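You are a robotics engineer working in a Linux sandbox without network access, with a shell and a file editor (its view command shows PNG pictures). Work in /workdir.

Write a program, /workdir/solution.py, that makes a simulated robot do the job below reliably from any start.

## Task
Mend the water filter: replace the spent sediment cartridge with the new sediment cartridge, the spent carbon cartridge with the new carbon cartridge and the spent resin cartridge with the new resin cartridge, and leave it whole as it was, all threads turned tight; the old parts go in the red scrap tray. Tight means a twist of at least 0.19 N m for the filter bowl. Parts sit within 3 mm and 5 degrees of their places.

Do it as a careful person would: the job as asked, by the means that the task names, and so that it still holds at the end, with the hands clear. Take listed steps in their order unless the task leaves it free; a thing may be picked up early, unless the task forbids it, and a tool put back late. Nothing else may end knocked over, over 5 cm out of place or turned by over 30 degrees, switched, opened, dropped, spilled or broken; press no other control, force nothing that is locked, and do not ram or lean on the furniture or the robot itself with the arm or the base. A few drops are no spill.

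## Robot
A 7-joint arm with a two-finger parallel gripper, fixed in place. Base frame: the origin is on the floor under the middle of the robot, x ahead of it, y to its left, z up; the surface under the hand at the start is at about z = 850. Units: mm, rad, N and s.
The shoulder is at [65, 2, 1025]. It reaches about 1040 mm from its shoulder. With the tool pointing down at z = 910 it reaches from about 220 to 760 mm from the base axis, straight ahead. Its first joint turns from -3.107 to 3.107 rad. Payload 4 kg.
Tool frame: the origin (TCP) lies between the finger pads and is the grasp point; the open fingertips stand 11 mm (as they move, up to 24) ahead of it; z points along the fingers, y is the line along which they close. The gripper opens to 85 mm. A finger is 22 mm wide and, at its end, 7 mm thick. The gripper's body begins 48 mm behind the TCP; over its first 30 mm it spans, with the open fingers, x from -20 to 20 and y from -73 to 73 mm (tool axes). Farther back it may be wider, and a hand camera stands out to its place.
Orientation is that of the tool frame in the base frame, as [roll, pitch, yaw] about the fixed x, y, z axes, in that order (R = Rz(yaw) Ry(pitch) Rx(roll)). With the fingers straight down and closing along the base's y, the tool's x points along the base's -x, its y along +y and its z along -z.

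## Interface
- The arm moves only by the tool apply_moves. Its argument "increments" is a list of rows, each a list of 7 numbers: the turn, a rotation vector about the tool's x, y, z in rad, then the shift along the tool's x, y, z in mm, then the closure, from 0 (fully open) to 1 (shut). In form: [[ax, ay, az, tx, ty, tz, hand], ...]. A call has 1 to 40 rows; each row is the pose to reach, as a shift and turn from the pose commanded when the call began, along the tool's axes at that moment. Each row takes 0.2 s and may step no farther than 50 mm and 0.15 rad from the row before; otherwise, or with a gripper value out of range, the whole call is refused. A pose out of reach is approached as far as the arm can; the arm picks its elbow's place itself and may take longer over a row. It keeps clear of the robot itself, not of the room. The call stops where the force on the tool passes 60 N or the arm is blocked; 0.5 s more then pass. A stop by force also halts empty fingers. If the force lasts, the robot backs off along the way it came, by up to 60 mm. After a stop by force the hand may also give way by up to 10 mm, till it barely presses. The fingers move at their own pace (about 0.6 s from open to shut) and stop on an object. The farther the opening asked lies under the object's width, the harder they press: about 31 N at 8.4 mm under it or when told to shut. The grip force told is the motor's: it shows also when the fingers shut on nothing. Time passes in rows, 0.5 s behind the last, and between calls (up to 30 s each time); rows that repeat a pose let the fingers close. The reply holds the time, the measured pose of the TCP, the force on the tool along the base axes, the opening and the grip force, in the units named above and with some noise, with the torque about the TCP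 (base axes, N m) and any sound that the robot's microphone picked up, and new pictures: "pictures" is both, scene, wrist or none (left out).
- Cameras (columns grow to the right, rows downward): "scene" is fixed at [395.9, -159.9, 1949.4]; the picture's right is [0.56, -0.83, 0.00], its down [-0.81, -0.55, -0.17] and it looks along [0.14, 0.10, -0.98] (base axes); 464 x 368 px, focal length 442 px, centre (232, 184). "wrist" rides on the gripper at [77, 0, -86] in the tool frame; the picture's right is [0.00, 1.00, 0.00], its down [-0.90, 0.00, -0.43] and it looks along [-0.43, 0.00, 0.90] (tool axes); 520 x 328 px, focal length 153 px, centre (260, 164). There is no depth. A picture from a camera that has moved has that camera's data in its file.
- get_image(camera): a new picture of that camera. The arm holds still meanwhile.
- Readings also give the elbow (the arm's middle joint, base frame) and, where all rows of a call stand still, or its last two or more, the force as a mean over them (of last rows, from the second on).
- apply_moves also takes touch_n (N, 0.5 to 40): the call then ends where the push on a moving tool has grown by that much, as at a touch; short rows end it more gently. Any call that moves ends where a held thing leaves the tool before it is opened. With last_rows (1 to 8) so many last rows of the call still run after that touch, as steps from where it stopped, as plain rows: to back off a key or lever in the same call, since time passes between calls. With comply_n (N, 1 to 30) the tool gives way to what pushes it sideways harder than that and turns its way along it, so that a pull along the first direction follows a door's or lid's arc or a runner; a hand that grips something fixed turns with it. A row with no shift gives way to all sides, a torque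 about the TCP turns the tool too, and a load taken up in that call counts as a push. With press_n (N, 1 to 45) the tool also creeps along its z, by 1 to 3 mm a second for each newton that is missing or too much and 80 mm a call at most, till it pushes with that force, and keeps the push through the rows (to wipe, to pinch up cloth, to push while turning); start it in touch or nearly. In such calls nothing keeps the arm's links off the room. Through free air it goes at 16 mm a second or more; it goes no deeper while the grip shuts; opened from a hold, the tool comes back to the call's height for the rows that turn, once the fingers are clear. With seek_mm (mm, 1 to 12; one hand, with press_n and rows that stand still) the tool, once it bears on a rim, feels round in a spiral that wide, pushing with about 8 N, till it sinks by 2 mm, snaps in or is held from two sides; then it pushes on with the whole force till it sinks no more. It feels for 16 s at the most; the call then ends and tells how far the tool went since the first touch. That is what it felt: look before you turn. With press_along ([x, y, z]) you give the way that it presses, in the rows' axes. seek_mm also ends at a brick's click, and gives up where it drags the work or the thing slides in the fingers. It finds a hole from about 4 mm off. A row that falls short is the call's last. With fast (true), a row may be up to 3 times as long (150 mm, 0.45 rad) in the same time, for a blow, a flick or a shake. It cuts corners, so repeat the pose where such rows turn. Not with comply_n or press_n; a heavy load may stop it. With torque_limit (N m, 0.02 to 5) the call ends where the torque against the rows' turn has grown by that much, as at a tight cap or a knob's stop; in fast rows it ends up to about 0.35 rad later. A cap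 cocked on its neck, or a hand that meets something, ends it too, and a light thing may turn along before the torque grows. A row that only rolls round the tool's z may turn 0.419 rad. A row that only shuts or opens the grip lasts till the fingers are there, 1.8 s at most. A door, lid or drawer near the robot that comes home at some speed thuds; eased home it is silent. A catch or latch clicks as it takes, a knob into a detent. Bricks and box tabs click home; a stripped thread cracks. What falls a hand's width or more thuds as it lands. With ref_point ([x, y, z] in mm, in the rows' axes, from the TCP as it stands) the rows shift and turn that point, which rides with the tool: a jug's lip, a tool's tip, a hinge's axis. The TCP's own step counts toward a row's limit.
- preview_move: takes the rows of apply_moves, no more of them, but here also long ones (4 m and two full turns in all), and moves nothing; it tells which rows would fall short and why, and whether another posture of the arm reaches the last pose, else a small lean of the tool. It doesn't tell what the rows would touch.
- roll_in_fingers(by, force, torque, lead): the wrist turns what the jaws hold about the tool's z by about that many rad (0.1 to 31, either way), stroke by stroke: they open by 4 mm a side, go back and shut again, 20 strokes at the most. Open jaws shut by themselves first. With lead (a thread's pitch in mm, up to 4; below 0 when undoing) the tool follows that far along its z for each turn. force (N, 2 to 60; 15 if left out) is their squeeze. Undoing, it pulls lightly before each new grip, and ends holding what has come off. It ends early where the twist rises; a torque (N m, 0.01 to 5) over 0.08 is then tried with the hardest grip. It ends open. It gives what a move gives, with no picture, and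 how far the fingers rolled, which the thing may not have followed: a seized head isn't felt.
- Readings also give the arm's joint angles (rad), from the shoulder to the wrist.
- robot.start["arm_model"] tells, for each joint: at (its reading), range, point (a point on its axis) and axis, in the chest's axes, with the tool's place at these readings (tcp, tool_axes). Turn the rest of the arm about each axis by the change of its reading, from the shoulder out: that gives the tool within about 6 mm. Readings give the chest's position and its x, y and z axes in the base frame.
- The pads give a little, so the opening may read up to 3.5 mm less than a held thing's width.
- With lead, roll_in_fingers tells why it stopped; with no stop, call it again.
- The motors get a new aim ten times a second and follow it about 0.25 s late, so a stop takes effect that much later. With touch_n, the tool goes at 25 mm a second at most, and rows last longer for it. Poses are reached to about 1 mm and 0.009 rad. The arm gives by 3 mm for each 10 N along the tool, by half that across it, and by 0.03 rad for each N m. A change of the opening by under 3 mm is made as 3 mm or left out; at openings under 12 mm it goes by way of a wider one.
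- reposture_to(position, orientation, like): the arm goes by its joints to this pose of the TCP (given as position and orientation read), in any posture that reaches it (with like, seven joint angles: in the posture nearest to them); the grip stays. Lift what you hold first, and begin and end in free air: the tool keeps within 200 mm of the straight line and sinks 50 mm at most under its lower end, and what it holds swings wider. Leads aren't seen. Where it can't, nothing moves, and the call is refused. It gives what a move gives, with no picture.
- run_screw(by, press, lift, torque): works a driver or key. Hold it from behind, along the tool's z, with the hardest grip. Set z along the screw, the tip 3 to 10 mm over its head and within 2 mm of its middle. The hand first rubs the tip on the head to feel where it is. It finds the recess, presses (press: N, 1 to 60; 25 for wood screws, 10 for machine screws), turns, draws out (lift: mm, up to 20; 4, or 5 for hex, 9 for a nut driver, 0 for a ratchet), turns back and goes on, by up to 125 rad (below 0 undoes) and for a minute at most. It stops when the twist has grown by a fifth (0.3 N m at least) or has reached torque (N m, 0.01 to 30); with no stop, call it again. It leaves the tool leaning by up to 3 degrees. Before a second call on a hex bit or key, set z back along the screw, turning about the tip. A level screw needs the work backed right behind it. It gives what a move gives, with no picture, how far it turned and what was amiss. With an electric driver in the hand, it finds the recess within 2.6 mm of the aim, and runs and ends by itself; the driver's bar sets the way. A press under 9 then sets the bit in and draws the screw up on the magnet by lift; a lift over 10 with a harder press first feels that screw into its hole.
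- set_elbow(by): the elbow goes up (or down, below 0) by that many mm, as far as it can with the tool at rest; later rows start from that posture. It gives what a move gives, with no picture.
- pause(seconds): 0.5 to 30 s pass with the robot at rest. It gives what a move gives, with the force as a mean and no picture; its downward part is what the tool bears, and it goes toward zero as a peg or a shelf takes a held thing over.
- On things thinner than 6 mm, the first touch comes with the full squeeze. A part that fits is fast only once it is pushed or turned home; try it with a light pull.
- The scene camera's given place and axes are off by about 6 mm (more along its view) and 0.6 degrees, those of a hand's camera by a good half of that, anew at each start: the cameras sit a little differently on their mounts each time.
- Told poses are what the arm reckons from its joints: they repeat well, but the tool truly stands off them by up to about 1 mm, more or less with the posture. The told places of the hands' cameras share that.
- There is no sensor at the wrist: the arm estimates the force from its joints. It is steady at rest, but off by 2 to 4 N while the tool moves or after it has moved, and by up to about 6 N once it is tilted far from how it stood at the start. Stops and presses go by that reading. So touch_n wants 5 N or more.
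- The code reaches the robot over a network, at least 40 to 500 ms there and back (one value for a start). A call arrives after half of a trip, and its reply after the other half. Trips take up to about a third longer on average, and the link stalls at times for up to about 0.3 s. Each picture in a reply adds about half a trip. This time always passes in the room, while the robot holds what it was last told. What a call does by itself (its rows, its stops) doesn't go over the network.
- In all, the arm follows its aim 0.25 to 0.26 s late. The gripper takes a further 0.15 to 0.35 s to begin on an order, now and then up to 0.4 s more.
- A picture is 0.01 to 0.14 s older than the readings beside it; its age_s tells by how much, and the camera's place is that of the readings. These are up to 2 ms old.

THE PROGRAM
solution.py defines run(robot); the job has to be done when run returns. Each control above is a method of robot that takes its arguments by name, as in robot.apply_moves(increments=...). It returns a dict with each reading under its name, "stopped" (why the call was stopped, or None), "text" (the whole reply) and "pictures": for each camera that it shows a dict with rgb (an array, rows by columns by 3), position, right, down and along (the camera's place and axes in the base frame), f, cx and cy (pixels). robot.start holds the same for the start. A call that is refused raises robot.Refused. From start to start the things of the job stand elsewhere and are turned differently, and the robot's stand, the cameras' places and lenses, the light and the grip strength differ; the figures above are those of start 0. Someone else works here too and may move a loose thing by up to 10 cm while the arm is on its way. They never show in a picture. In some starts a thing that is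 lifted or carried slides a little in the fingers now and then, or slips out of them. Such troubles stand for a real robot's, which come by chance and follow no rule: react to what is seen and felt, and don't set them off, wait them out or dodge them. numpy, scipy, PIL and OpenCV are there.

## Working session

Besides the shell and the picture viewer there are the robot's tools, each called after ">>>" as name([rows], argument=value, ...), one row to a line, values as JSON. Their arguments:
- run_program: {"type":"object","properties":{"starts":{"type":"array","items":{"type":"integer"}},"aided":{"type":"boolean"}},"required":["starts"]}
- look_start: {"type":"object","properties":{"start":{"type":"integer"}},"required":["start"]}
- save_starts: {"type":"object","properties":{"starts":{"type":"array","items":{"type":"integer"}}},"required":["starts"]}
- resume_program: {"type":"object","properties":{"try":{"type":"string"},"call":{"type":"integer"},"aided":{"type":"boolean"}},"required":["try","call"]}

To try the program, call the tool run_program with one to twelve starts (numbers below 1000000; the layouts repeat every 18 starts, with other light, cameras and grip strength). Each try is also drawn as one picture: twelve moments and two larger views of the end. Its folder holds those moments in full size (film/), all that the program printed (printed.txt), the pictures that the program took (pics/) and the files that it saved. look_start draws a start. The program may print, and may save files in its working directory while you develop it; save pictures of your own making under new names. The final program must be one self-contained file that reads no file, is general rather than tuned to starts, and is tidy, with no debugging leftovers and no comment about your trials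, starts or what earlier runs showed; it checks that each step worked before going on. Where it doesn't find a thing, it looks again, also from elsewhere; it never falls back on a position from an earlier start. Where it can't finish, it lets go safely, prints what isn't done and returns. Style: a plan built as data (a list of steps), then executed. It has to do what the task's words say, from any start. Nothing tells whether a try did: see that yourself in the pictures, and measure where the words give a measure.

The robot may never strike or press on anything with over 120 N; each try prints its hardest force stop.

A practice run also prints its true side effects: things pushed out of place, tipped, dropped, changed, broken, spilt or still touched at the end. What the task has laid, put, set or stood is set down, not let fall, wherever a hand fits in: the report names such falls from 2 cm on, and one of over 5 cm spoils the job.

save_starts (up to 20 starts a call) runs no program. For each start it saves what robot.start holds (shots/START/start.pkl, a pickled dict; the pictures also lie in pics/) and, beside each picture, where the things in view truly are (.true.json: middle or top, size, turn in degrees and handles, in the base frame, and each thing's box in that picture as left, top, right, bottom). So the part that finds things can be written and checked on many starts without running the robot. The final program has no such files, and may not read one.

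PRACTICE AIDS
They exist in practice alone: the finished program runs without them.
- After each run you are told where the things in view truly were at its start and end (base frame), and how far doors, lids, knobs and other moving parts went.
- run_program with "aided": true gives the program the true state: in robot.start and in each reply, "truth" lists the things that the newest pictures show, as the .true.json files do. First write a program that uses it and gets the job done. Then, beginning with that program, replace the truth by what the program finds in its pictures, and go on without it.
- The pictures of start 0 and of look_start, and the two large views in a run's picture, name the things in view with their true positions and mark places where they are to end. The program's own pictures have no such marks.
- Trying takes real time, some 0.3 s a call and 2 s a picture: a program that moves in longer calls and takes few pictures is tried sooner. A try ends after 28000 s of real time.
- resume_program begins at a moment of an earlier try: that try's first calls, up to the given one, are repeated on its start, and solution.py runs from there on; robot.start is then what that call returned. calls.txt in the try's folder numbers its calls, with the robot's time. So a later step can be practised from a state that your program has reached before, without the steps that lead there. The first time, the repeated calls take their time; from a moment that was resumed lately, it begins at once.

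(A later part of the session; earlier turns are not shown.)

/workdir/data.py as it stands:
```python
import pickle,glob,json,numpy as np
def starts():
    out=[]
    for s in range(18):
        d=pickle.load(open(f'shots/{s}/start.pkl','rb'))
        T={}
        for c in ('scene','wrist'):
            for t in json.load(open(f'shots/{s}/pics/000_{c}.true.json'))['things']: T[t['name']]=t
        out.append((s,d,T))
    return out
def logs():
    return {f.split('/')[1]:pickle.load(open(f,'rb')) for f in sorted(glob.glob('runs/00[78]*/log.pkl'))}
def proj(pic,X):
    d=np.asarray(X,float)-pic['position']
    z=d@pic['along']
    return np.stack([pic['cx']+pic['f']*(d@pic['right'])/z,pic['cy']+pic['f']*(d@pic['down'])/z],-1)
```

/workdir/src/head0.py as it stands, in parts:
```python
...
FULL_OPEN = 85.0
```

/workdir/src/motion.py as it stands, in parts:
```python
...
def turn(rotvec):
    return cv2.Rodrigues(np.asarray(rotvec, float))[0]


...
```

```bash
cd /workdir
cat > src/view.py <<'E'
# ----------------------------------------------------------------------------
# Pictures
# ----------------------------------------------------------------------------

WOOD_RGB = np.array([200.0, 160.0, 105.0], np.float32)


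def ramp(x, zero, one):
    return np.clip((x - zero) / (one - zero), 0, 1)


def band(x, a, b, c, d):
    return np.minimum(ramp(x, a, b), ramp(x, d, c))


# How surely a pixel has a colour, from hue (degrees), saturation and value.
COLOURS = {
    "wood": lambda h, s, v: band(h, 25, 28, 41, 45) * band(s, 0.29, 0.35, 0.68, 0.76) * ramp(v, 0.25, 0.35),
    "orange": lambda h, s, v: (band(h, 11, 15, 27, 32) * ramp(v, 0.2, 0.35)
                               * ramp(s + ramp(h, 29, 23) * 0.3, 0.6, 0.72)),
    "red": lambda h, s, v: band(h, -15, -5, 12, 16) * ramp(s, 0.4, 0.55) * ramp(v, 0.15, 0.3),
    "green": lambda h, s, v: band(h, 75, 92, 140, 165) * ramp(s, 0.22, 0.38) * ramp(v, 0.08, 0.15),
    "blue": lambda h, s, v: band(h, 205, 213, 240, 260) * ramp(s + ramp(v, 0.6, 0.85) * 0.3, 0.45, 0.6) * ramp(v, 0.04, 0.1),
    "navy": lambda h, s, v: band(h, 200, 212, 250, 275) * ramp(s, 0.2, 0.4) * ramp(v, 0.03, 0.08),
    "white": lambda h, s, v: ramp(s, 0.33, 0.2) * ramp(v, 0.3, 0.45),
    "black": lambda h, s, v: ramp(v, 0.26, 0.14),
    "yellow": lambda h, s, v: band(h, 28, 34, 55, 65) * ramp(s, 0.62, 0.75) * ramp(v, 0.12, 0.22),
    "brown": lambda h, s, v: ramp(v, 0.55, 0.42) * np.maximum(band(h, 0, 10, 60, 90), ramp(v, 0.2, 0.1)),
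}


def to_hsv(rgb):
    h, s, v = cv2.split(cv2.cvtColor(rgb / 255, cv2.COLOR_RGB2HSV))
    return (h + 30) % 360 - 30, s, v


def bench_gain(rgb):
    """Channel gains that give the bench's wood its usual colour."""
    pixels = rgb[::2, ::2].reshape(-1, 3).astype(np.float32)
    r, g, b = pixels.T
    wood = (r > 1.08 * g) & (r < 1.55 * g) & (g > 1.25 * b) & (g < 2.2 * b) & (r > 70)
    if wood.sum() < 500:
        return None
    return WOOD_RGB / np.median(pixels[wood], axis=0)


def sample(image, uv):
    """Bilinear values at pixel positions of any shape; zero outside the picture."""
    flat = uv.reshape(-1, 2).astype(np.float32)
    pad = -len(flat) % 1000
    grid = np.vstack([flat, np.zeros((pad, 2), np.float32)]).reshape(-1, 1000, 2)
    values = cv2.remap(image, grid, None, cv2.INTER_LINEAR)
    return values.reshape(-1, *image.shape[2:])[:len(flat)].reshape(*uv.shape[:-1], *image.shape[2:])


class View:
    """A colour-balanced picture with its camera. `hidden` marks what the hand covers."""

    def __init__(self, picture, gain, mount=np.zeros(6), hand=None):
        self.rgb = picture["rgb"].astype(np.float32) * gain
        u, _, vt = np.linalg.svd(np.array([picture[k] for k in ("right", "down", "along")], float))
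        self.told = (np.array(picture["position"], float), u @ vt)
        self.f = picture["f"]
        self.centre = np.array([picture["cx"], picture["cy"]]) - 0.5
        self.remount(mount)
        self.hsv = to_hsv(cv2.GaussianBlur(self.rgb, (0, 0), 0.6))
        self.maps = {}
        self.hand = hand
        self.clear = np.ones(self.rgb.shape[:2], np.float32)
        self.clear[[0, 1, -2, -1]] = self.clear[:, [0, 1, -2, -1]] = 0
        if hand is not None:
            self.cover_hand(*hand)

    def remount(self, mount):
        """Shifts and turns the camera from its told place, along its own axes."""
        position, axes = self.told
        self.position = position + axes.T @ mount[:3]
        self.axes = turn(mount[3:]).T @ axes

    def cover_hand(self, p, R, opening):
        for block in hand_blocks(opening):
            hull = cv2.convexHull(self.project(block @ R.T + p).clip(-3000, 3000).astype(np.int32))
            cv2.fillConvexPoly(self.clear, hull, 0.0)

    def project(self, points):
        local = (points - self.position) @ self.axes.T
        return self.centre + self.f * local[..., :2] / np.maximum(local[..., 2:], 1e-3)

    def colour(self, name):
        if name not in self.maps:
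            self.maps[name] = (COLOURS[name](*self.hsv) * self.clear).astype(np.float32)
        return self.maps[name]

    def shows(self, name, points):
        return sample(self.colour(name), self.project(points).clip(-9, 9999))

    def sees(self, points):
        return sample(self.clear, self.project(points).clip(-9, 9999))


def box(x, y, z):
    return np.array([[a, b, c] for a in x for b in y for c in z], float)


def hand_blocks(opening):
    """Convex blocks, in tool axes, that cover the fingers and the gripper's body."""
    half = opening / 2
    tip = 25 - 13 * (opening / FULL_OPEN) ** 2.5
    blocks = [box((-24, 24), (-45, 45), (-75, -46))]
    for side in (-1, 1):
        knuckle = box((-16, 16), side * np.array([half - 3, half + 26]), (tip - 52, tip - 36))
        blocks.append(box((-12, 12), side * np.array([half - 0.5, half + 9]), (tip - 40, tip)))
        blocks.append(np.vstack([knuckle, box((-15, 15), side * np.array([half + 2, half + 12]), (tip - 20,))]))
        blocks.append(np.vstack([knuckle, box((-22, 22), side * np.array([5, half + 36]), (-75,))]))
    return blocks
E
cat > dev.py <<'E'
import sys
def load(*names):
    src=''.join(open(f'src/{n}.py').read()+'\n\n' for n in names)
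    g={}; exec(compile(src,'<src>','exec'),g); return g
E
python3 - <<'E'
from data import *
import dev; globals().update(dev.load('head0','motion','view'))
from PIL import Image
L=logs()
pal=dict(wood=(90,90,60),orange=(255,128,0),red=(255,0,0),green=(0,255,0),blue=(0,80,255),yellow=(255,255,0))
ims=[]
for k in ['007_start14','008_start12','008_start16','008_start10']:
    row=[]
    for tag,cam in (('survey','wrist'),('bar0','wrist'),('held resin','wrist'),('survey','scene')):
        e=[e for e in L[k] if e['tag']==tag and e['cam']==cam][0]
        v=View(e['pic'],bench_gain(e['pic']['rgb']),hand=(e['p'],e['R'],e['opening']) if cam=='wrist' else None)
        o=v.rgb*0.25
        for n,c in pal.items():
            m=v.colour(n)[...,None]; o=o*(1-m)+m*np.array(c)
        o=np.where(v.clear[...,None]>0,o,v.rgb*.8+[50,0,60])
        row.append(o[:328].clip(0,255).astype(np.uint8))
    ims.append(np.hstack(row))
Image.fromarray(np.vstack(ims)).save('v/a.png')
E
```

```text
(no output)
```

View /workdir/v/a.png

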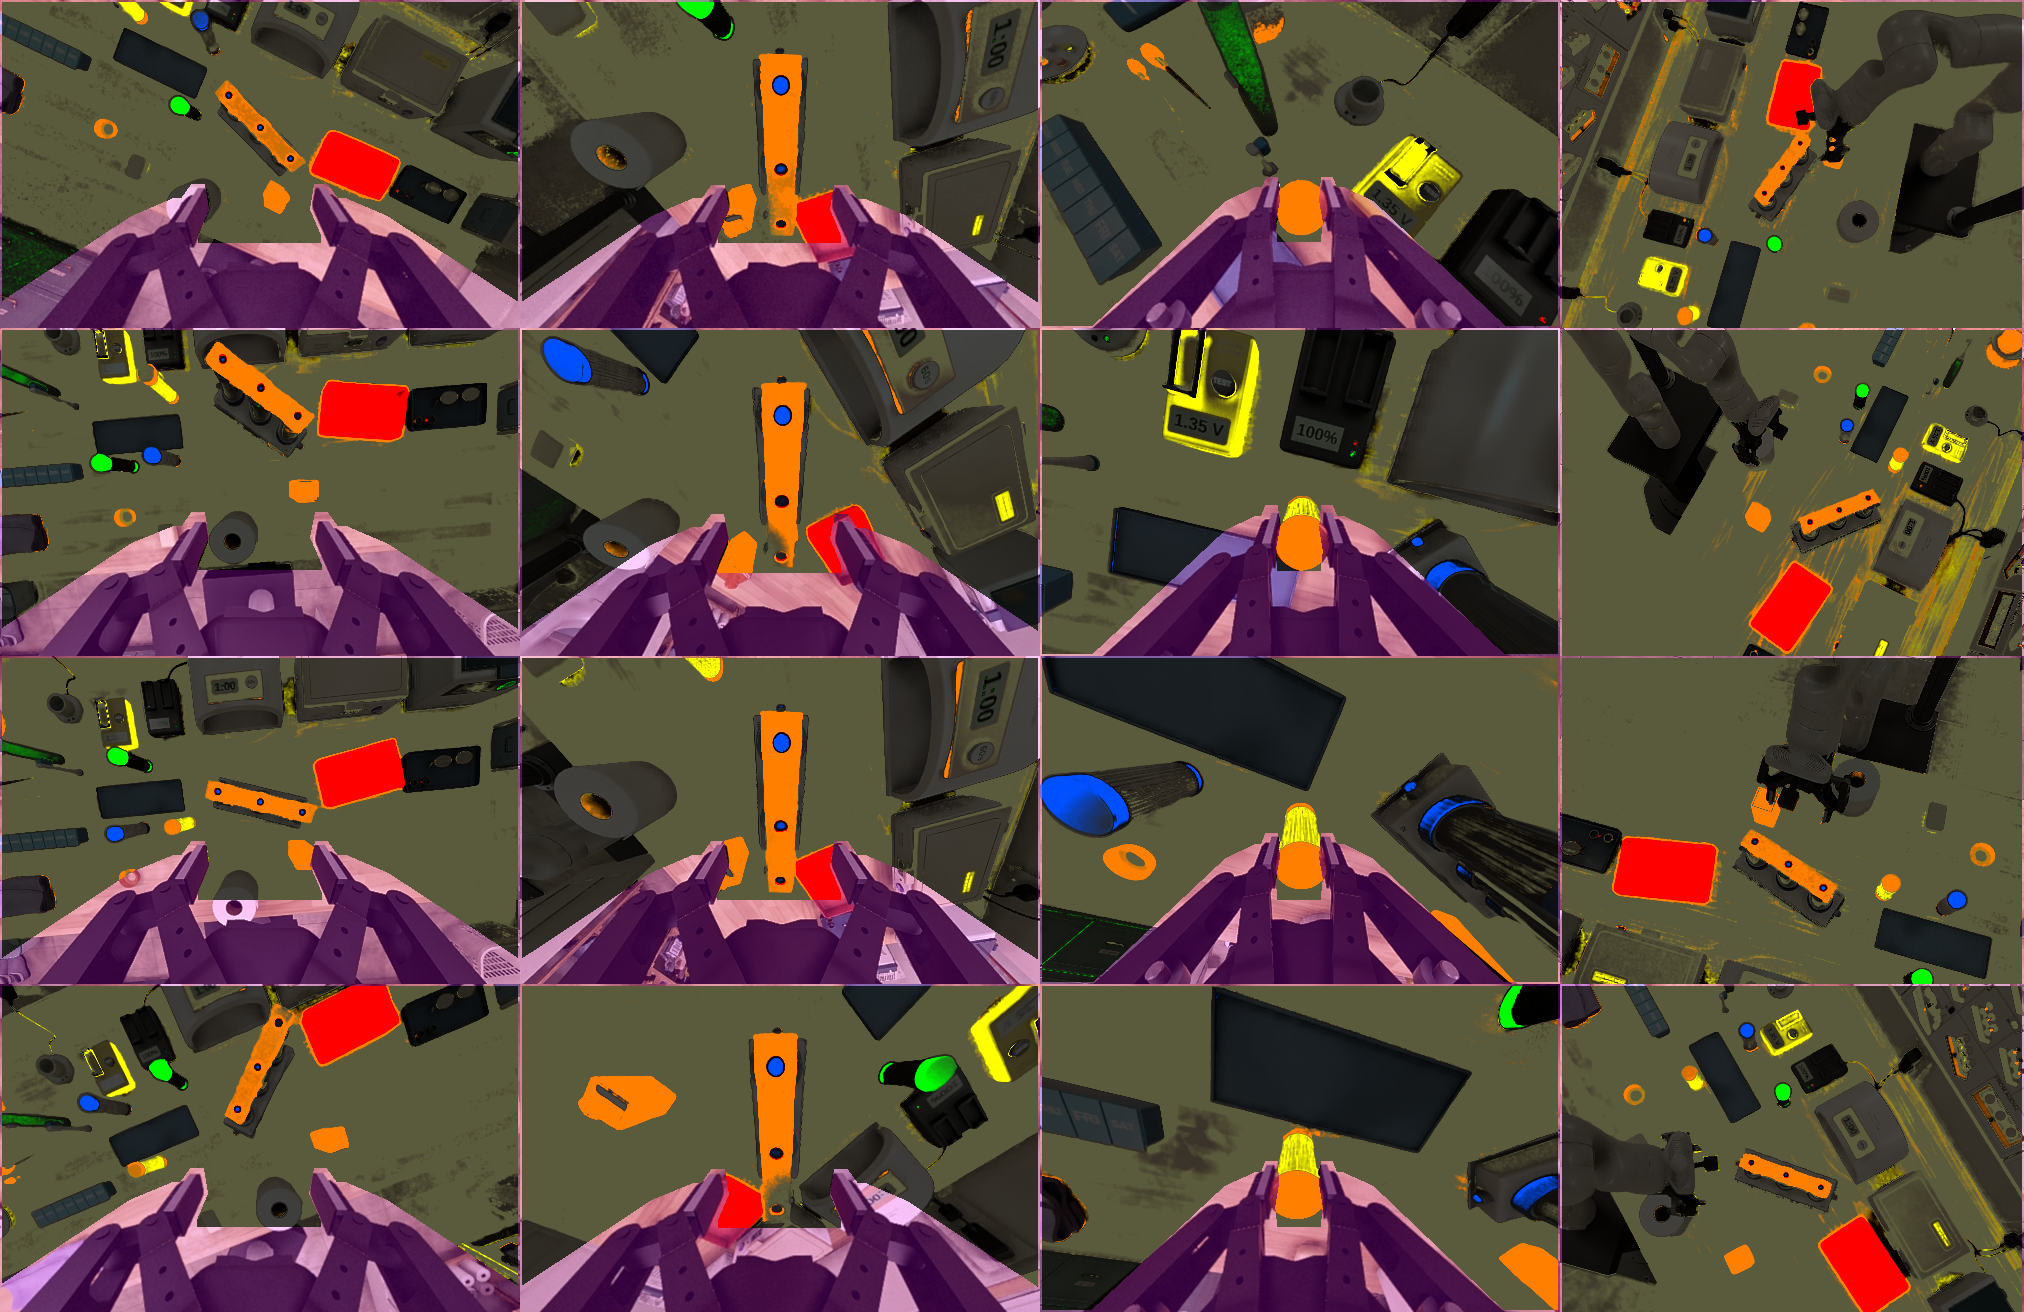

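```bash
cd /workdir && ls -la . src runs && cat src/head0.py src/motion.py
```

```text
.:
total 68
drwxr-xr-x  8 agent agent  4096 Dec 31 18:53 .
drwxr-xr-x 22 root  root   4096 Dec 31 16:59 ..
-rw-r--r--  1 agent agent   633 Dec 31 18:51 data.py
-rw-r--r--  1 agent agent   151 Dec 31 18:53 dev.py
-rw-r--r--  1 agent agent  1202 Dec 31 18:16 kin.py
-rw-r--r--  1 agent agent  2726 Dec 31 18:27 lib0.py
-rw-r--r--  1 agent agent   576 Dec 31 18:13 mont.py
drwxr-xr-x  2 agent agent  4096 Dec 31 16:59 pics
drwxr-xr-x 21 agent agent  4096 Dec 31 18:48 runs
drwxr-xr-x 20 agent agent  4096 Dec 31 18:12 shots
-rw-r--r--  1 agent agent 10836 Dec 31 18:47 solution.py
drwxr-xr-x  2 agent agent  4096 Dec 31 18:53 src
drwxr-xr-x  3 agent agent  4096 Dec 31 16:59 start0
drwxr-xr-x  2 agent agent  4096 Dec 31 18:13 v

runs:
total 84
drwxr-xr-x 21 agent agent 4096 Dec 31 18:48 .
drwxr-xr-x  8 agent agent 4096 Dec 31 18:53 ..
drwxr-xr-x  4 agent agent 4096 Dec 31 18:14 002_start0
drwxr-xr-x  4 agent agent 4096 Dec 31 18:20 003_start0
drwxr-xr-x  4 agent agent 4096 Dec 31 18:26 004_start0
drwxr-xr-x  4 agent agent 4096 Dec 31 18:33 005_start0
drwxr-xr-x  4 agent agent 4096 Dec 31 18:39 006_start0
drwxr-xr-x  4 agent agent 4096 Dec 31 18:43 007_start10
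drwxr-xr-x  4 agent agent 4096 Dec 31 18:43 007_start12
drwxr-xr-x  4 agent agent 4096 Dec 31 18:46 007_start14
drwxr-xr-x  4 agent agent 4096 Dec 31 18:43 007_start16
drwxr-xr-x  4 agent agent 4096 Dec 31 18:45 007_start2
drwxr-xr-x  4 agent agent 4096 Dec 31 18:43 007_start7
drwxr-xr-x  4 agent agent 4096 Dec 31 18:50 008_start10
drwxr-xr-x  4 agent agent 4096 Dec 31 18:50 008_start12
drwxr-xr-x  4 agent agent 4096 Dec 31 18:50 008_start13
drwxr-xr-x  4 agent agent 4096 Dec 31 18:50 008_start16
drwxr-xr-x  4 agent agent 4096 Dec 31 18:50 008_start3
drwxr-xr-x  4 agent agent 4096 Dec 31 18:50 008_start4
drwxr-xr-x  4 agent agent 4096 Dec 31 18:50 008_start5
drwxr-xr-x  4 agent agent 4096 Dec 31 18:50 008_start7

src:
total 36
drwxr-xr-x 2 agent agent 4096 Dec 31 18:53 .
drwxr-xr-x 8 agent agent 4096 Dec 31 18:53 ..
-rw-r--r-- 1 agent agent 4327 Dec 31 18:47 collect.py
-rw-r--r-- 1 agent agent  106 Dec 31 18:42 head0.py
-rw-r--r-- 1 agent agent 6403 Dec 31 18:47 motion.py
-rw-r--r-- 1 agent agent 5077 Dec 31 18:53 view.py
import pickle
import cv2
import numpy as np
from scipy.spatial.transform import Rotation
FULL_OPEN = 85.0
# ----------------------------------------------------------------------------
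# Geometry helpers
# ----------------------------------------------------------------------------

UP = np.array([0.0, 0.0, 1.0])


def wrap(angle):
    return (angle + np.pi) % (2 * np.pi) - np.pi


def unit(v):
    return np.asarray(v, float) / np.linalg.norm(v)


def turn(rotvec):
    return cv2.Rodrigues(np.asarray(rotvec, float))[0]


def rotvec(R):
    return Rotation.from_matrix(R).as_rotvec()


def point(xy, z):
    return np.array([xy[0], xy[1], z], float)


def direction(angle):
    return np.array([np.cos(angle), np.sin(angle)])


def orient(heading, lean=0.0):
    """Fingers down, camera on the side `heading`, fingers tipped that way by `lean`."""
    return turn([0, 0, heading]) @ turn([0, -lean, 0]) @ np.diag([1.0, -1.0, -1.0])


def heading_of(R):
    return np.arctan2(R[1, 0], R[0, 0])


# ----------------------------------------------------------------------------
# The arm
# ----------------------------------------------------------------------------

class Arm:
    """Moves in base coordinates on top of the robot's relative rows."""

    def __init__(self, robot):
        self.robot = robot
        model = robot.start["arm_model"]
        joints = np.array(model["point"])
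        self.shoulder = np.array(robot.start["chest position"]) + point(joints[0], joints[1][2])
        self.upper = np.linalg.norm(joints[3] - joints[1])
        self.fore = np.linalg.norm(joints[5] - joints[3])
        self.hand_length = np.linalg.norm(np.array(model["tcp"]) - joints[5])
        self.wrist_limit = model["range"][5][1]
        self.closure = 0.0
        self.note(robot.start)

    def note(self, reply, aim=None):
        """Takes in a reply; `aim` is the pose commanded, where that is known."""
        self.reply = reply
        self.p = np.array(reply["position"], float)
        self.R = Rotation.from_euler("xyz", reply["orientation"]).as_matrix()
        self.q = np.array(reply["joint angles"], float)
        self.opening = reply["opening"]
        if aim is None or reply["stopped"] or np.linalg.norm(aim[0] - self.p) > 3:
            self.aim = (self.p, self.R)
        else:
            p, R = aim
            self.aim = (p + 0.3 * (self.p - p), R @ turn(0.3 * rotvec(R.T @ self.R)))
        return reply

    def azimuth(self, p):
        return np.arctan2(p[1] - self.shoulder[1], p[0] - self.shoulder[0])

    def radius(self, p):
        return np.linalg.norm(np.asarray(p)[:2] - self.shoulder[:2])

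    def reaches(self, p, R, spare=14.0):
        """Whether the pose can be had with the elbow up and `spare` mm of stretch left."""
        span = p - self.hand_length * R[:, 2] - self.shoulder
        dist = np.linalg.norm(span)
        if not 260 < dist < self.upper + self.fore - spare:
            return False
        along = span / dist
        run = (dist ** 2 + self.upper ** 2 - self.fore ** 2) / (2 * dist)
        elbow = run * along + np.sqrt(self.upper ** 2 - run ** 2) * unit(UP - along[2] * along)
        bend = np.arccos(np.clip(unit(span - elbow) @ R[:, 2], -1, 1))
        return bend < self.wrist_limit - 0.06

    def tipped_to_reach(self, p, R):
        """R, tipped away from the shoulder as little as it takes to reach p."""
        axis = point(direction(self.azimuth(p) - np.pi / 2), 0)
        for tip in np.arange(0, 1.2, 0.05):
            if self.reaches(p, turn(axis * tip) @ R):
                break
        return turn(axis * tip) @ R

    def twist(self):
        """The hand's heading against the arm's plane, counted on as the last joint turns."""
        return self.q[6] + wrap(heading_of(self.aim[1]) - self.azimuth(self.p) - self.q[6])

    def rows(self, poses, **options):
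        p0, R0 = self.aim
        rows = [[float(v) for v in (*rotvec(R0.T @ R), *(R0.T @ (p - p0)), self.closure)]
                for p, R in poses]
        free = not {"press_n", "comply_n"} & set(options)
        reply = self.robot.apply_moves(increments=rows, **options)
        return self.note(reply, poses[-1] if free else None)

    def path(self, p, R, step):
        """Poses along a straight line; the hand turns the way that its last joint allows."""
        p0, R0 = self.aim
        start = heading_of(R0)
        swing = (wrap(heading_of(R) - self.azimuth(p)) - self.twist()
                 + wrap(self.azimuth(p) - self.azimuth(p0)))
        if abs(wrap(swing)) < 0.2:
            swing = wrap(swing) if abs(self.q[6]) < 2.7 or np.linalg.norm(p - p0) < 150 else swing
        tilt0 = turn([0, 0, -start]) @ R0
        tip = rotvec(tilt0.T @ turn([0, 0, -heading_of(R)]) @ R)
        count = int(max(1, np.ceil(np.linalg.norm(p - p0) / step),
                        np.ceil((abs(swing) + np.linalg.norm(tip)) / 0.14)))
        return [(p0 + s * (p - p0), turn([0, 0, start + s * swing]) @ tilt0 @ turn(s * tip))
                for s in np.arange(1, count + 1) / count]

    def move(self, p, R=None, step=45.0, opening=None, **options):
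        """A straight move; returns why it was stopped, or None."""
        if opening is not None:
            self.closure = 1 - opening / FULL_OPEN
        poses = self.path(np.array(p, float), self.aim[1] if R is None else R, step)
        if "touch_n" not in options:
            poses.append(poses[-1])
        longest = 38 if np.linalg.norm(rotvec(poses[0][1].T @ poses[len(poses) // 3][1])) < 0.8 else 19
        pictures = options.pop("pictures", "none")
        for k in range(0, len(poses), longest):
            last = k + longest >= len(poses)
            reply = self.rows(poses[k:k + longest], pictures=pictures if last else "none", **options)
            if reply["stopped"]:
                return reply["stopped"]
        return None

    def grip(self, opening, **options):
        self.closure = 1 - opening / FULL_OPEN
        self.rows([self.aim], **options)
        return self.opening

    def settle_posture(self, p, R):
        """Goes by the joints to the elbow-up posture, in which the wrist can roll both ways."""
        azimuth = self.azimuth(p)
        like = [azimuth, 0.4, 0.0, 1.1, 0.0, 1.6, wrap(heading_of(R) - azimuth)]
        reply = self.robot.reposture_to(
            position=[float(v) for v in p],
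            orientation=[float(v) for v in Rotation.from_matrix(R).as_euler("xyz")],
            like=[float(v) for v in like])
        self.note(reply, (p, R))
```

```bash
cd /workdir && cat src/view.py src/collect.py data.py dev.py mont.py; nproc; free -g
```

```text
# ----------------------------------------------------------------------------
# Pictures
# ----------------------------------------------------------------------------

WOOD_RGB = np.array([200.0, 160.0, 105.0], np.float32)


def ramp(x, zero, one):
    return np.clip((x - zero) / (one - zero), 0, 1)


def band(x, a, b, c, d):
    return np.minimum(ramp(x, a, b), ramp(x, d, c))


# How surely a pixel has a colour, from hue (degrees), saturation and value.
COLOURS = {
    "wood": lambda h, s, v: band(h, 25, 28, 41, 45) * band(s, 0.29, 0.35, 0.68, 0.76) * ramp(v, 0.25, 0.35),
    "orange": lambda h, s, v: (band(h, 11, 15, 27, 32) * ramp(v, 0.2, 0.35)
                               * ramp(s + ramp(h, 29, 23) * 0.3, 0.6, 0.72)),
    "red": lambda h, s, v: band(h, -15, -5, 12, 16) * ramp(s, 0.4, 0.55) * ramp(v, 0.15, 0.3),
    "green": lambda h, s, v: band(h, 75, 92, 140, 165) * ramp(s, 0.22, 0.38) * ramp(v, 0.08, 0.15),
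    "blue": lambda h, s, v: band(h, 205, 213, 240, 260) * ramp(s + ramp(v, 0.6, 0.85) * 0.3, 0.45, 0.6) * ramp(v, 0.04, 0.1),
    "navy": lambda h, s, v: band(h, 200, 212, 250, 275) * ramp(s, 0.2, 0.4) * ramp(v, 0.03, 0.08),
    "white": lambda h, s, v: ramp(s, 0.33, 0.2) * ramp(v, 0.3, 0.45),
    "black": lambda h, s, v: ramp(v, 0.26, 0.14),
    "yellow": lambda h, s, v: band(h, 28, 34, 55, 65) * ramp(s, 0.62, 0.75) * ramp(v, 0.12, 0.22),
    "brown": lambda h, s, v: ramp(v, 0.55, 0.42) * np.maximum(band(h, 0, 10, 60, 90), ramp(v, 0.2, 0.1)),
}


def to_hsv(rgb):
    h, s, v = cv2.split(cv2.cvtColor(rgb / 255, cv2.COLOR_RGB2HSV))
    return (h + 30) % 360 - 30, s, v


def bench_gain(rgb):
    """Channel gains that give the bench's wood its usual colour."""
    pixels = rgb[::2, ::2].reshape(-1, 3).astype(np.float32)
    r, g, b = pixels.T
    wood = (r > 1.08 * g) & (r < 1.55 * g) & (g > 1.25 * b) & (g < 2.2 * b) & (r > 70)
    if wood.sum() < 500:
        return None
    return WOOD_RGB / np.median(pixels[wood], axis=0)


def sample(image, uv):
    """Bilinear values at pixel positions of any shape; zero outside the picture."""
    flat = uv.reshape(-1, 2).astype(np.float32)
    pad = -len(flat) % 1000
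    grid = np.vstack([flat, np.zeros((pad, 2), np.float32)]).reshape(-1, 1000, 2)
    values = cv2.remap(image, grid, None, cv2.INTER_LINEAR)
    return values.reshape(-1, *image.shape[2:])[:len(flat)].reshape(*uv.shape[:-1], *image.shape[2:])


class View:
    """A colour-balanced picture with its camera. `hidden` marks what the hand covers."""

    def __init__(self, picture, gain, mount=np.zeros(6), hand=None):
        self.rgb = picture["rgb"].astype(np.float32) * gain
        u, _, vt = np.linalg.svd(np.array([picture[k] for k in ("right", "down", "along")], float))
        self.told = (np.array(picture["position"], float), u @ vt)
        self.f = picture["f"]
        self.centre = np.array([picture["cx"], picture["cy"]]) - 0.5
        self.remount(mount)
        self.hsv = to_hsv(cv2.GaussianBlur(self.rgb, (0, 0), 0.6))
        self.maps = {}
        self.hand = hand
        self.clear = np.ones(self.rgb.shape[:2], np.float32)
        self.clear[[0, 1, -2, -1]] = self.clear[:, [0, 1, -2, -1]] = 0
        if hand is not None:
            self.cover_hand(*hand)

    def remount(self, mount):
        """Shifts and turns the camera from its told place, along its own axes."""
        position, axes = self.told
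        self.position = position + axes.T @ mount[:3]
        self.axes = turn(mount[3:]).T @ axes

    def cover_hand(self, p, R, opening):
        for block in hand_blocks(opening):
            hull = cv2.convexHull(self.project(block @ R.T + p).clip(-3000, 3000).astype(np.int32))
            cv2.fillConvexPoly(self.clear, hull, 0.0)

    def project(self, points):
        local = (points - self.position) @ self.axes.T
        return self.centre + self.f * local[..., :2] / np.maximum(local[..., 2:], 1e-3)

    def colour(self, name):
        if name not in self.maps:
            self.maps[name] = (COLOURS[name](*self.hsv) * self.clear).astype(np.float32)
        return self.maps[name]

    def shows(self, name, points):
        return sample(self.colour(name), self.project(points).clip(-9, 9999))

    def sees(self, points):
        return sample(self.clear, self.project(points).clip(-9, 9999))


def box(x, y, z):
    return np.array([[a, b, c] for a in x for b in y for c in z], float)


def hand_blocks(opening):
    """Convex blocks, in tool axes, that cover the fingers and the gripper's body."""
    half = opening / 2
    tip = 25 - 13 * (opening / FULL_OPEN) ** 2.5
    blocks = [box((-24, 24), (-45, 45), (-75, -46))]
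    for side in (-1, 1):
        knuckle = box((-16, 16), side * np.array([half - 3, half + 26]), (tip - 52, tip - 36))
        blocks.append(box((-12, 12), side * np.array([half - 0.5, half + 9]), (tip - 40, tip)))
        blocks.append(np.vstack([knuckle, box((-15, 15), side * np.array([half + 2, half + 12]), (tip - 20,))]))
        blocks.append(np.vstack([knuckle, box((-22, 22), side * np.array([5, half + 36]), (-75,))]))
    return blocks
KINDS=('sediment','carbon','resin')
def run(robot):
    a=Arm(robot); log=[]; known={}
    def seen(rep,tag):
        for t in rep.get('truth',[]):
            if t['name'] in known and t['name']!='filter bowl' and 'centre' in t and 'centre' in known[t['name']] and np.linalg.norm(np.subtract(t['centre'],known[t['name']]['centre']))>3 and t['name']!=held[0]:
                print('   MOVED',tag,t['name'],known[t['name']]['centre'],t['centre'],t.get('tilt'))
            known[t['name']]=t
        for n,pic in rep.get('pictures',{}).items():
            log.append(dict(tag=tag,cam=n,pic=pic,truth=rep.get('truth'),p=a.p,R=a.R,opening=a.opening,q=a.q))
        if held[0] and rep.get('pictures'):
            t=[t for t in rep.get('truth',[]) if t['name']==held[0]]
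            if t:
                h=a.R.T@(t[0]['centre']-a.p)
                if 'held' in tag: prev[0]=h
                if np.linalg.norm(h-prev[0])>1.6: print('   ',tag,rep['clock'],'in hand',np.round(prev[0],1),np.round(h,1),t[0]['tilt'],a.opening,t[0]['centre'],rep['stopped'] or '')
                prev[0]=h
            else: print('   ',tag,'unseen',a.opening)
    held=[None]; prev=[None]
    def go(tag,p,R=None,pic='wrist',**kw):
        why=a.move(p,R,pictures=pic,**kw)
        if why and 'changed by' not in why or (not why and np.linalg.norm(a.p-p)>2): print('  !',tag,why,np.round(p),a.p,np.round(a.q,2))
        s=[l for l in a.reply['text'].split('\n') if 'sound' in l or 'heard' in l]
        if s: print('  ',tag,s)
        seen(a.reply,tag); return why
    seen(robot.start,'start')
    az=a.azimuth(a.p)
    p=point(a.shoulder[:2]+380*direction(az),1180); a.settle_posture(p,orient(az))
    f=known['water filter base']; c=np.array(f['centre'][:2]); az=a.azimuth(c)
    p=point(a.shoulder[:2]+420*direction(az),1180)
    go('survey',p,orient(az,0.35),pic='both')
    row=np.radians(f['yaw'])+np.pi
    for k,(h,z,off) in enumerate([(row,1060,0),(row-np.pi/2,1050,0),(row-np.pi,1060,0),(row-np.pi,1035,0)]):
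        p=point(c-off*direction(h),z); go('bar%d'%k,p,a.tipped_to_reach(p,orient(h)))
    R=orient(row-np.pi)
    go('barpre',point(c,1013),R,opening=55,step=10); a.grip(0,pictures='wrist'); held[0]='steady bar'; seen(a.reply,'barheld')
    go('barlift',point(c,1050),step=15)
    if a.opening>20:
        go('barcarry',point(c-130*direction(az),1060)); go('barback',point(c,1032))
    if a.opening>20: go('bardown',point(c,1008),step=3,touch_n=7)
    a.grip(60); held[0]=None
    go('barclear',point(c,1060),a.tipped_to_reach(point(c,1060),R))
    for kind in KINDS:
        name='new %s cartridge'%kind
        for attempt in range(3):
            t=np.array(known[name]['centre']); top=t[2]+46; az=a.azimuth(t)
            lean=next(l for l in np.arange(0,1.2,0.05) if a.reaches(point(t,top+100),orient(az,l)))
            R=orient(az,lean)
            go('far '+kind,point(t,top+100),R,opening=85,pic='both')
            if np.linalg.norm(t-known[name]['centre'])>3: continue
            go('near '+kind,point(t,top+30),R)
            if np.linalg.norm(t-known[name]['centre'])<=3: break
            go('up',point(t,top+100),R)
        if known[name]['tilt']>5: continue
        go('around '+kind,point(t,top-8),R,step=10)
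        a.grip(0,pictures='wrist'); held[0]=name; seen(a.reply,'held '+kind)
        go('lift1 '+kind,point(t,top+20),step=15)
        go('lift2 '+kind,point(t,top+100))
        m=point(a.shoulder[:2]+430*direction(az-0.3),1100)
        if a.opening>20:
            go('up '+kind,point(a.shoulder[:2]+min(a.radius(t),560)*direction(az),1110),pic='none')
            go('carry '+kind,point(m,1110),orient(az-0.3,lean),pic='both')
            go('up '+kind,point(a.shoulder[:2]+min(a.radius(t),560)*direction(az),1110),R,pic='none')
            go('back '+kind,point(t,top+100),R)
        if a.opening>20:
            go('lower '+kind,point(t,top+15)); go('down '+kind,point(t,top-14),step=3,touch_n=7)
        a.grip(70); held[0]=None
        go('clear '+kind,point(t,top+100),pic='both')
    t=known['red scrap tray']; t=np.array(t.get('top',t.get('centre'))); p=point(t,1060); az=a.azimuth(t)
    go('mid',point(a.shoulder[:2]+430*direction(a.azimuth(c)),1120),orient(a.azimuth(c)),pic='none')
    go('tray',p,a.tipped_to_reach(p,orient(az,0.2)),pic='both')
    pickle.dump(log,open('log.pkl','wb'))
import pickle,glob,json,numpy as np
def starts():
    out=[]
    for s in range(18):
        d=pickle.load(open(f'shots/{s}/start.pkl','rb'))
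        T={}
        for c in ('scene','wrist'):
            for t in json.load(open(f'shots/{s}/pics/000_{c}.true.json'))['things']: T[t['name']]=t
        out.append((s,d,T))
    return out
def logs():
    return {f.split('/')[1]:pickle.load(open(f,'rb')) for f in sorted(glob.glob('runs/00[78]*/log.pkl'))}
def proj(pic,X):
    d=np.asarray(X,float)-pic['position']
    z=d@pic['along']
    return np.stack([pic['cx']+pic['f']*(d@pic['right'])/z,pic['cy']+pic['f']*(d@pic['down'])/z],-1)
import sys
def load(*names):
    src=''.join(open(f'src/{n}.py').read()+'\n\n' for n in names)
    g={}; exec(compile(src,'<src>','exec'),g); return g
import sys
from PIL import Image
def mont(files,out,cols,scale=1,crop=None):
    ims=[Image.open(f).convert('RGB') for f in files]
    if crop: ims=[i.crop(crop) for i in ims]
    ims=[i.resize((int(i.width*scale),int(i.height*scale)),Image.LANCZOS) for i in ims]
    w=max(i.width for i in ims);h=max(i.height for i in ims)
    rows=(len(ims)+cols-1)//cols
    M=Image.new('RGB',(w*cols,h*rows))
    for k,i in enumerate(ims): M.paste(i,((k%cols)*w,(k//cols)*h))
    M.save(out)
if __name__=='__main__':
    mont(sys.argv[4:],sys.argv[1],int(sys.argv[2]),float(sys.argv[3]))
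2
               total        used        free      shared  buff/cache   available
Mem:               3           0           3           0           0           3
Swap:              0           0           0
```

```bash
cd /workdir && python3 - <<'E'
import data,numpy as np
from PIL import Image
L=data.logs()
for k,l in L.items(): print(k,len(l),[ (e['tag'],e['cam'][0]) for e in l][:3])
l=L['008_start3']
print([(i,e['tag'],e['cam'][0]) for i,e in enumerate(l)])
for t in l[2]['truth']: print(t)
E
```

```text
007_start14 59 [('start', 's'), ('start', 'w'), ('survey', 's')]
007_start2 59 [('start', 's'), ('start', 'w'), ('survey', 's')]
008_start10 59 [('start', 's'), ('start', 'w'), ('survey', 's')]
008_start12 57 [('start', 's'), ('start', 'w'), ('survey', 's')]
008_start13 59 [('start', 's'), ('start', 'w'), ('survey', 's')]
008_start16 59 [('start', 's'), ('start', 'w'), ('survey', 's')]
008_start3 59 [('start', 's'), ('start', 'w'), ('survey', 's')]
008_start4 59 [('start', 's'), ('start', 'w'), ('survey', 's')]
008_start5 59 [('start', 's'), ('start', 'w'), ('survey', 's')]
008_start7 59 [('start', 's'), ('start', 'w'), ('survey', 's')]
[(0, 'start', 's'), (1, 'start', 'w'), (2, 'survey', 's'), (3, 'survey', 'w'), (4, 'bar0', 'w'), (5, 'bar1', 'w'), (6, 'bar2', 'w'), (7, 'bar3', 'w'), (8, 'barpre', 'w'), (9, 'barheld', 'w'), (10, 'barlift', 'w'), (11, 'barcarry', 'w'), (12, 'barback', 'w'), (13, 'bardown', 'w'), (14, 'barclear', 'w'), (15, 'far sediment', 's'), (16, 'far sediment', 'w'), (17, 'near sediment', 'w'), (18, 'around sediment', 'w'), (19, 'held sediment', 'w'), (20, 'lift1 sediment', 'w'), (21, 'lift2 sediment', 'w'), (22, 'carry sediment', 's'), (23, 'carry sediment', 'w'), (24, 'back sediment', 'w'), (25, 'lower sediment', 'w'), (26, 'down sediment', 'w'),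 (27, 'clear sediment', 's'), (28, 'clear sediment', 'w'), (29, 'far carbon', 's'), (30, 'far carbon', 'w'), (31, 'near carbon', 'w'), (32, 'around carbon', 'w'), (33, 'held carbon', 'w'), (34, 'lift1 carbon', 'w'), (35, 'lift2 carbon', 'w'), (36, 'carry carbon', 's'), (37, 'carry carbon', 'w'), (38, 'back carbon', 'w'), (39, 'lower carbon', 'w'), (40, 'down carbon', 'w'), (41, 'clear carbon', 's'), (42, 'clear carbon', 'w'), (43, 'far resin', 's'), (44, 'far resin', 'w'), (45, 'near resin', 'w'), (46, 'around resin', 'w'), (47, 'held resin', 'w'), (48, 'lift1 resin', 'w'), (49, 'lift2 resin', 'w'), (50, 'carry resin', 's'), (51, 'carry resin', 'w'), (52, 'back resin', 'w'), (53, 'lower resin', 'w'), (54, 'down resin', 'w'), (55, 'clear resin', 's'), (56, 'clear resin', 'w'), (57, 'tray', 's'), (58, 'tray', 'w')]
{'name': 'water filter base', 'centre': [587.0, -41.0, 876.0], 'size': [268.0, 92.0, 52.0], 'yaw': -63.0, 'tilt': 0, 'foot_top_z': [850.0, 902.0]}
{'name': 'new sediment cartridge', 'centre': [688.0, 230.0, 896.0], 'size': [38.0, 38.0, 92.0], 'yaw': 49.0, 'tilt': 0, 'foot_top_z': [850.0, 942.0]}
{'name': 'new carbon cartridge', 'centre': [668.0, 302.0, 896.0], 'size': [38.0, 38.0, 92.0], 'yaw': -34.0, 'tilt': 0, 'foot_top_z': [850.0, 942.0]}
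{'name': 'new resin cartridge', 'centre': [488.0, 231.0, 896.0], 'size': [38.0, 38.0, 92.0], 'yaw': 86.0, 'tilt': 0, 'foot_top_z': [850.0, 942.0]}
{'name': 'steady bar', 'centre': [587.0, -41.0, 995.0], 'size': [208.0, 34.0, 16.0], 'yaw': -63.0, 'tilt': 0, 'foot_top_z': [987.0, 1003.0]}
{'name': 'filter bowl', 'centre': [549.0, 32.0, 943.0], 'size': [56.0, 56.0, 113.0], 'yaw': -63.0, 'tilt': 0, 'foot_top_z': [886.0, 999.0]}
{'name': 'filter bowl', 'centre': [587.0, -41.0, 943.0], 'size': [56.0, 56.0, 113.0], 'yaw': -63.0, 'tilt': 0, 'foot_top_z': [886.0, 999.0]}
{'name': 'filter bowl', 'centre': [625.0, -114.0, 943.0], 'size': [56.0, 56.0, 113.0], 'yaw': -63.0, 'tilt': 0, 'foot_top_z': [886.0, 999.0]}
{'name': 'spent sediment cartridge', 'centre': [549.0, 32.0, 932.0], 'size': [38.0, 38.0, 92.0], 'yaw': -63.0, 'tilt': 0, 'foot_top_z': [886.0, 978.0]}
{'name': 'spent carbon cartridge', 'centre': [587.0, -41.0, 932.0], 'size': [38.0, 38.0, 92.0], 'yaw': -63.0, 'tilt': 0, 'foot_top_z': [886.0, 978.0]}
{'name': 'spent resin cartridge', 'centre': [625.0, -114.0, 932.0], 'size': [38.0, 38.0, 92.0], 'yaw': -63.0, 'tilt': 0, 'foot_top_z': [886.0, 978.0]}
{'name': 'red scrap tray', 'top': [621.0, -314.0, 854.0], 'size': [196.0, 116.0], 'yaw': -102.0}
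{'name': 'empty shampoo bottle', 'centre': [385.0, -140.0, 907.0], 'size': [52.0, 52.0, 114.0], 'yaw': -93.0, 'tilt': 0, 'foot_top_z': [850.0, 964.0]}
{'name': 'toilet roll', 'centre': [285.0, 40.0, 900.0], 'size': [105.0, 103.0, 100.0], 'yaw': -77.0, 'tilt': 0, 'foot_top_z': [850.0, 950.0]}
{'name': 'nail lamp start button', 'centre': [767.0, -51.0, 958.0], 'handles': [[767.0, -51.0, 961.0]], 'moves': 'slides', 'axis': [0.0, 0.0, -1.0], 'now': -0.0, 'shut_open': [0.0, 3.0]}
{'name': 'nail lamp', 'centre': [800.0, -15.0, 903.0], 'size': [220.0, 150.0, 106.0], 'yaw': -90.0, 'tilt': 0, 'foot_top_z': [850.0, 956.0]}
```

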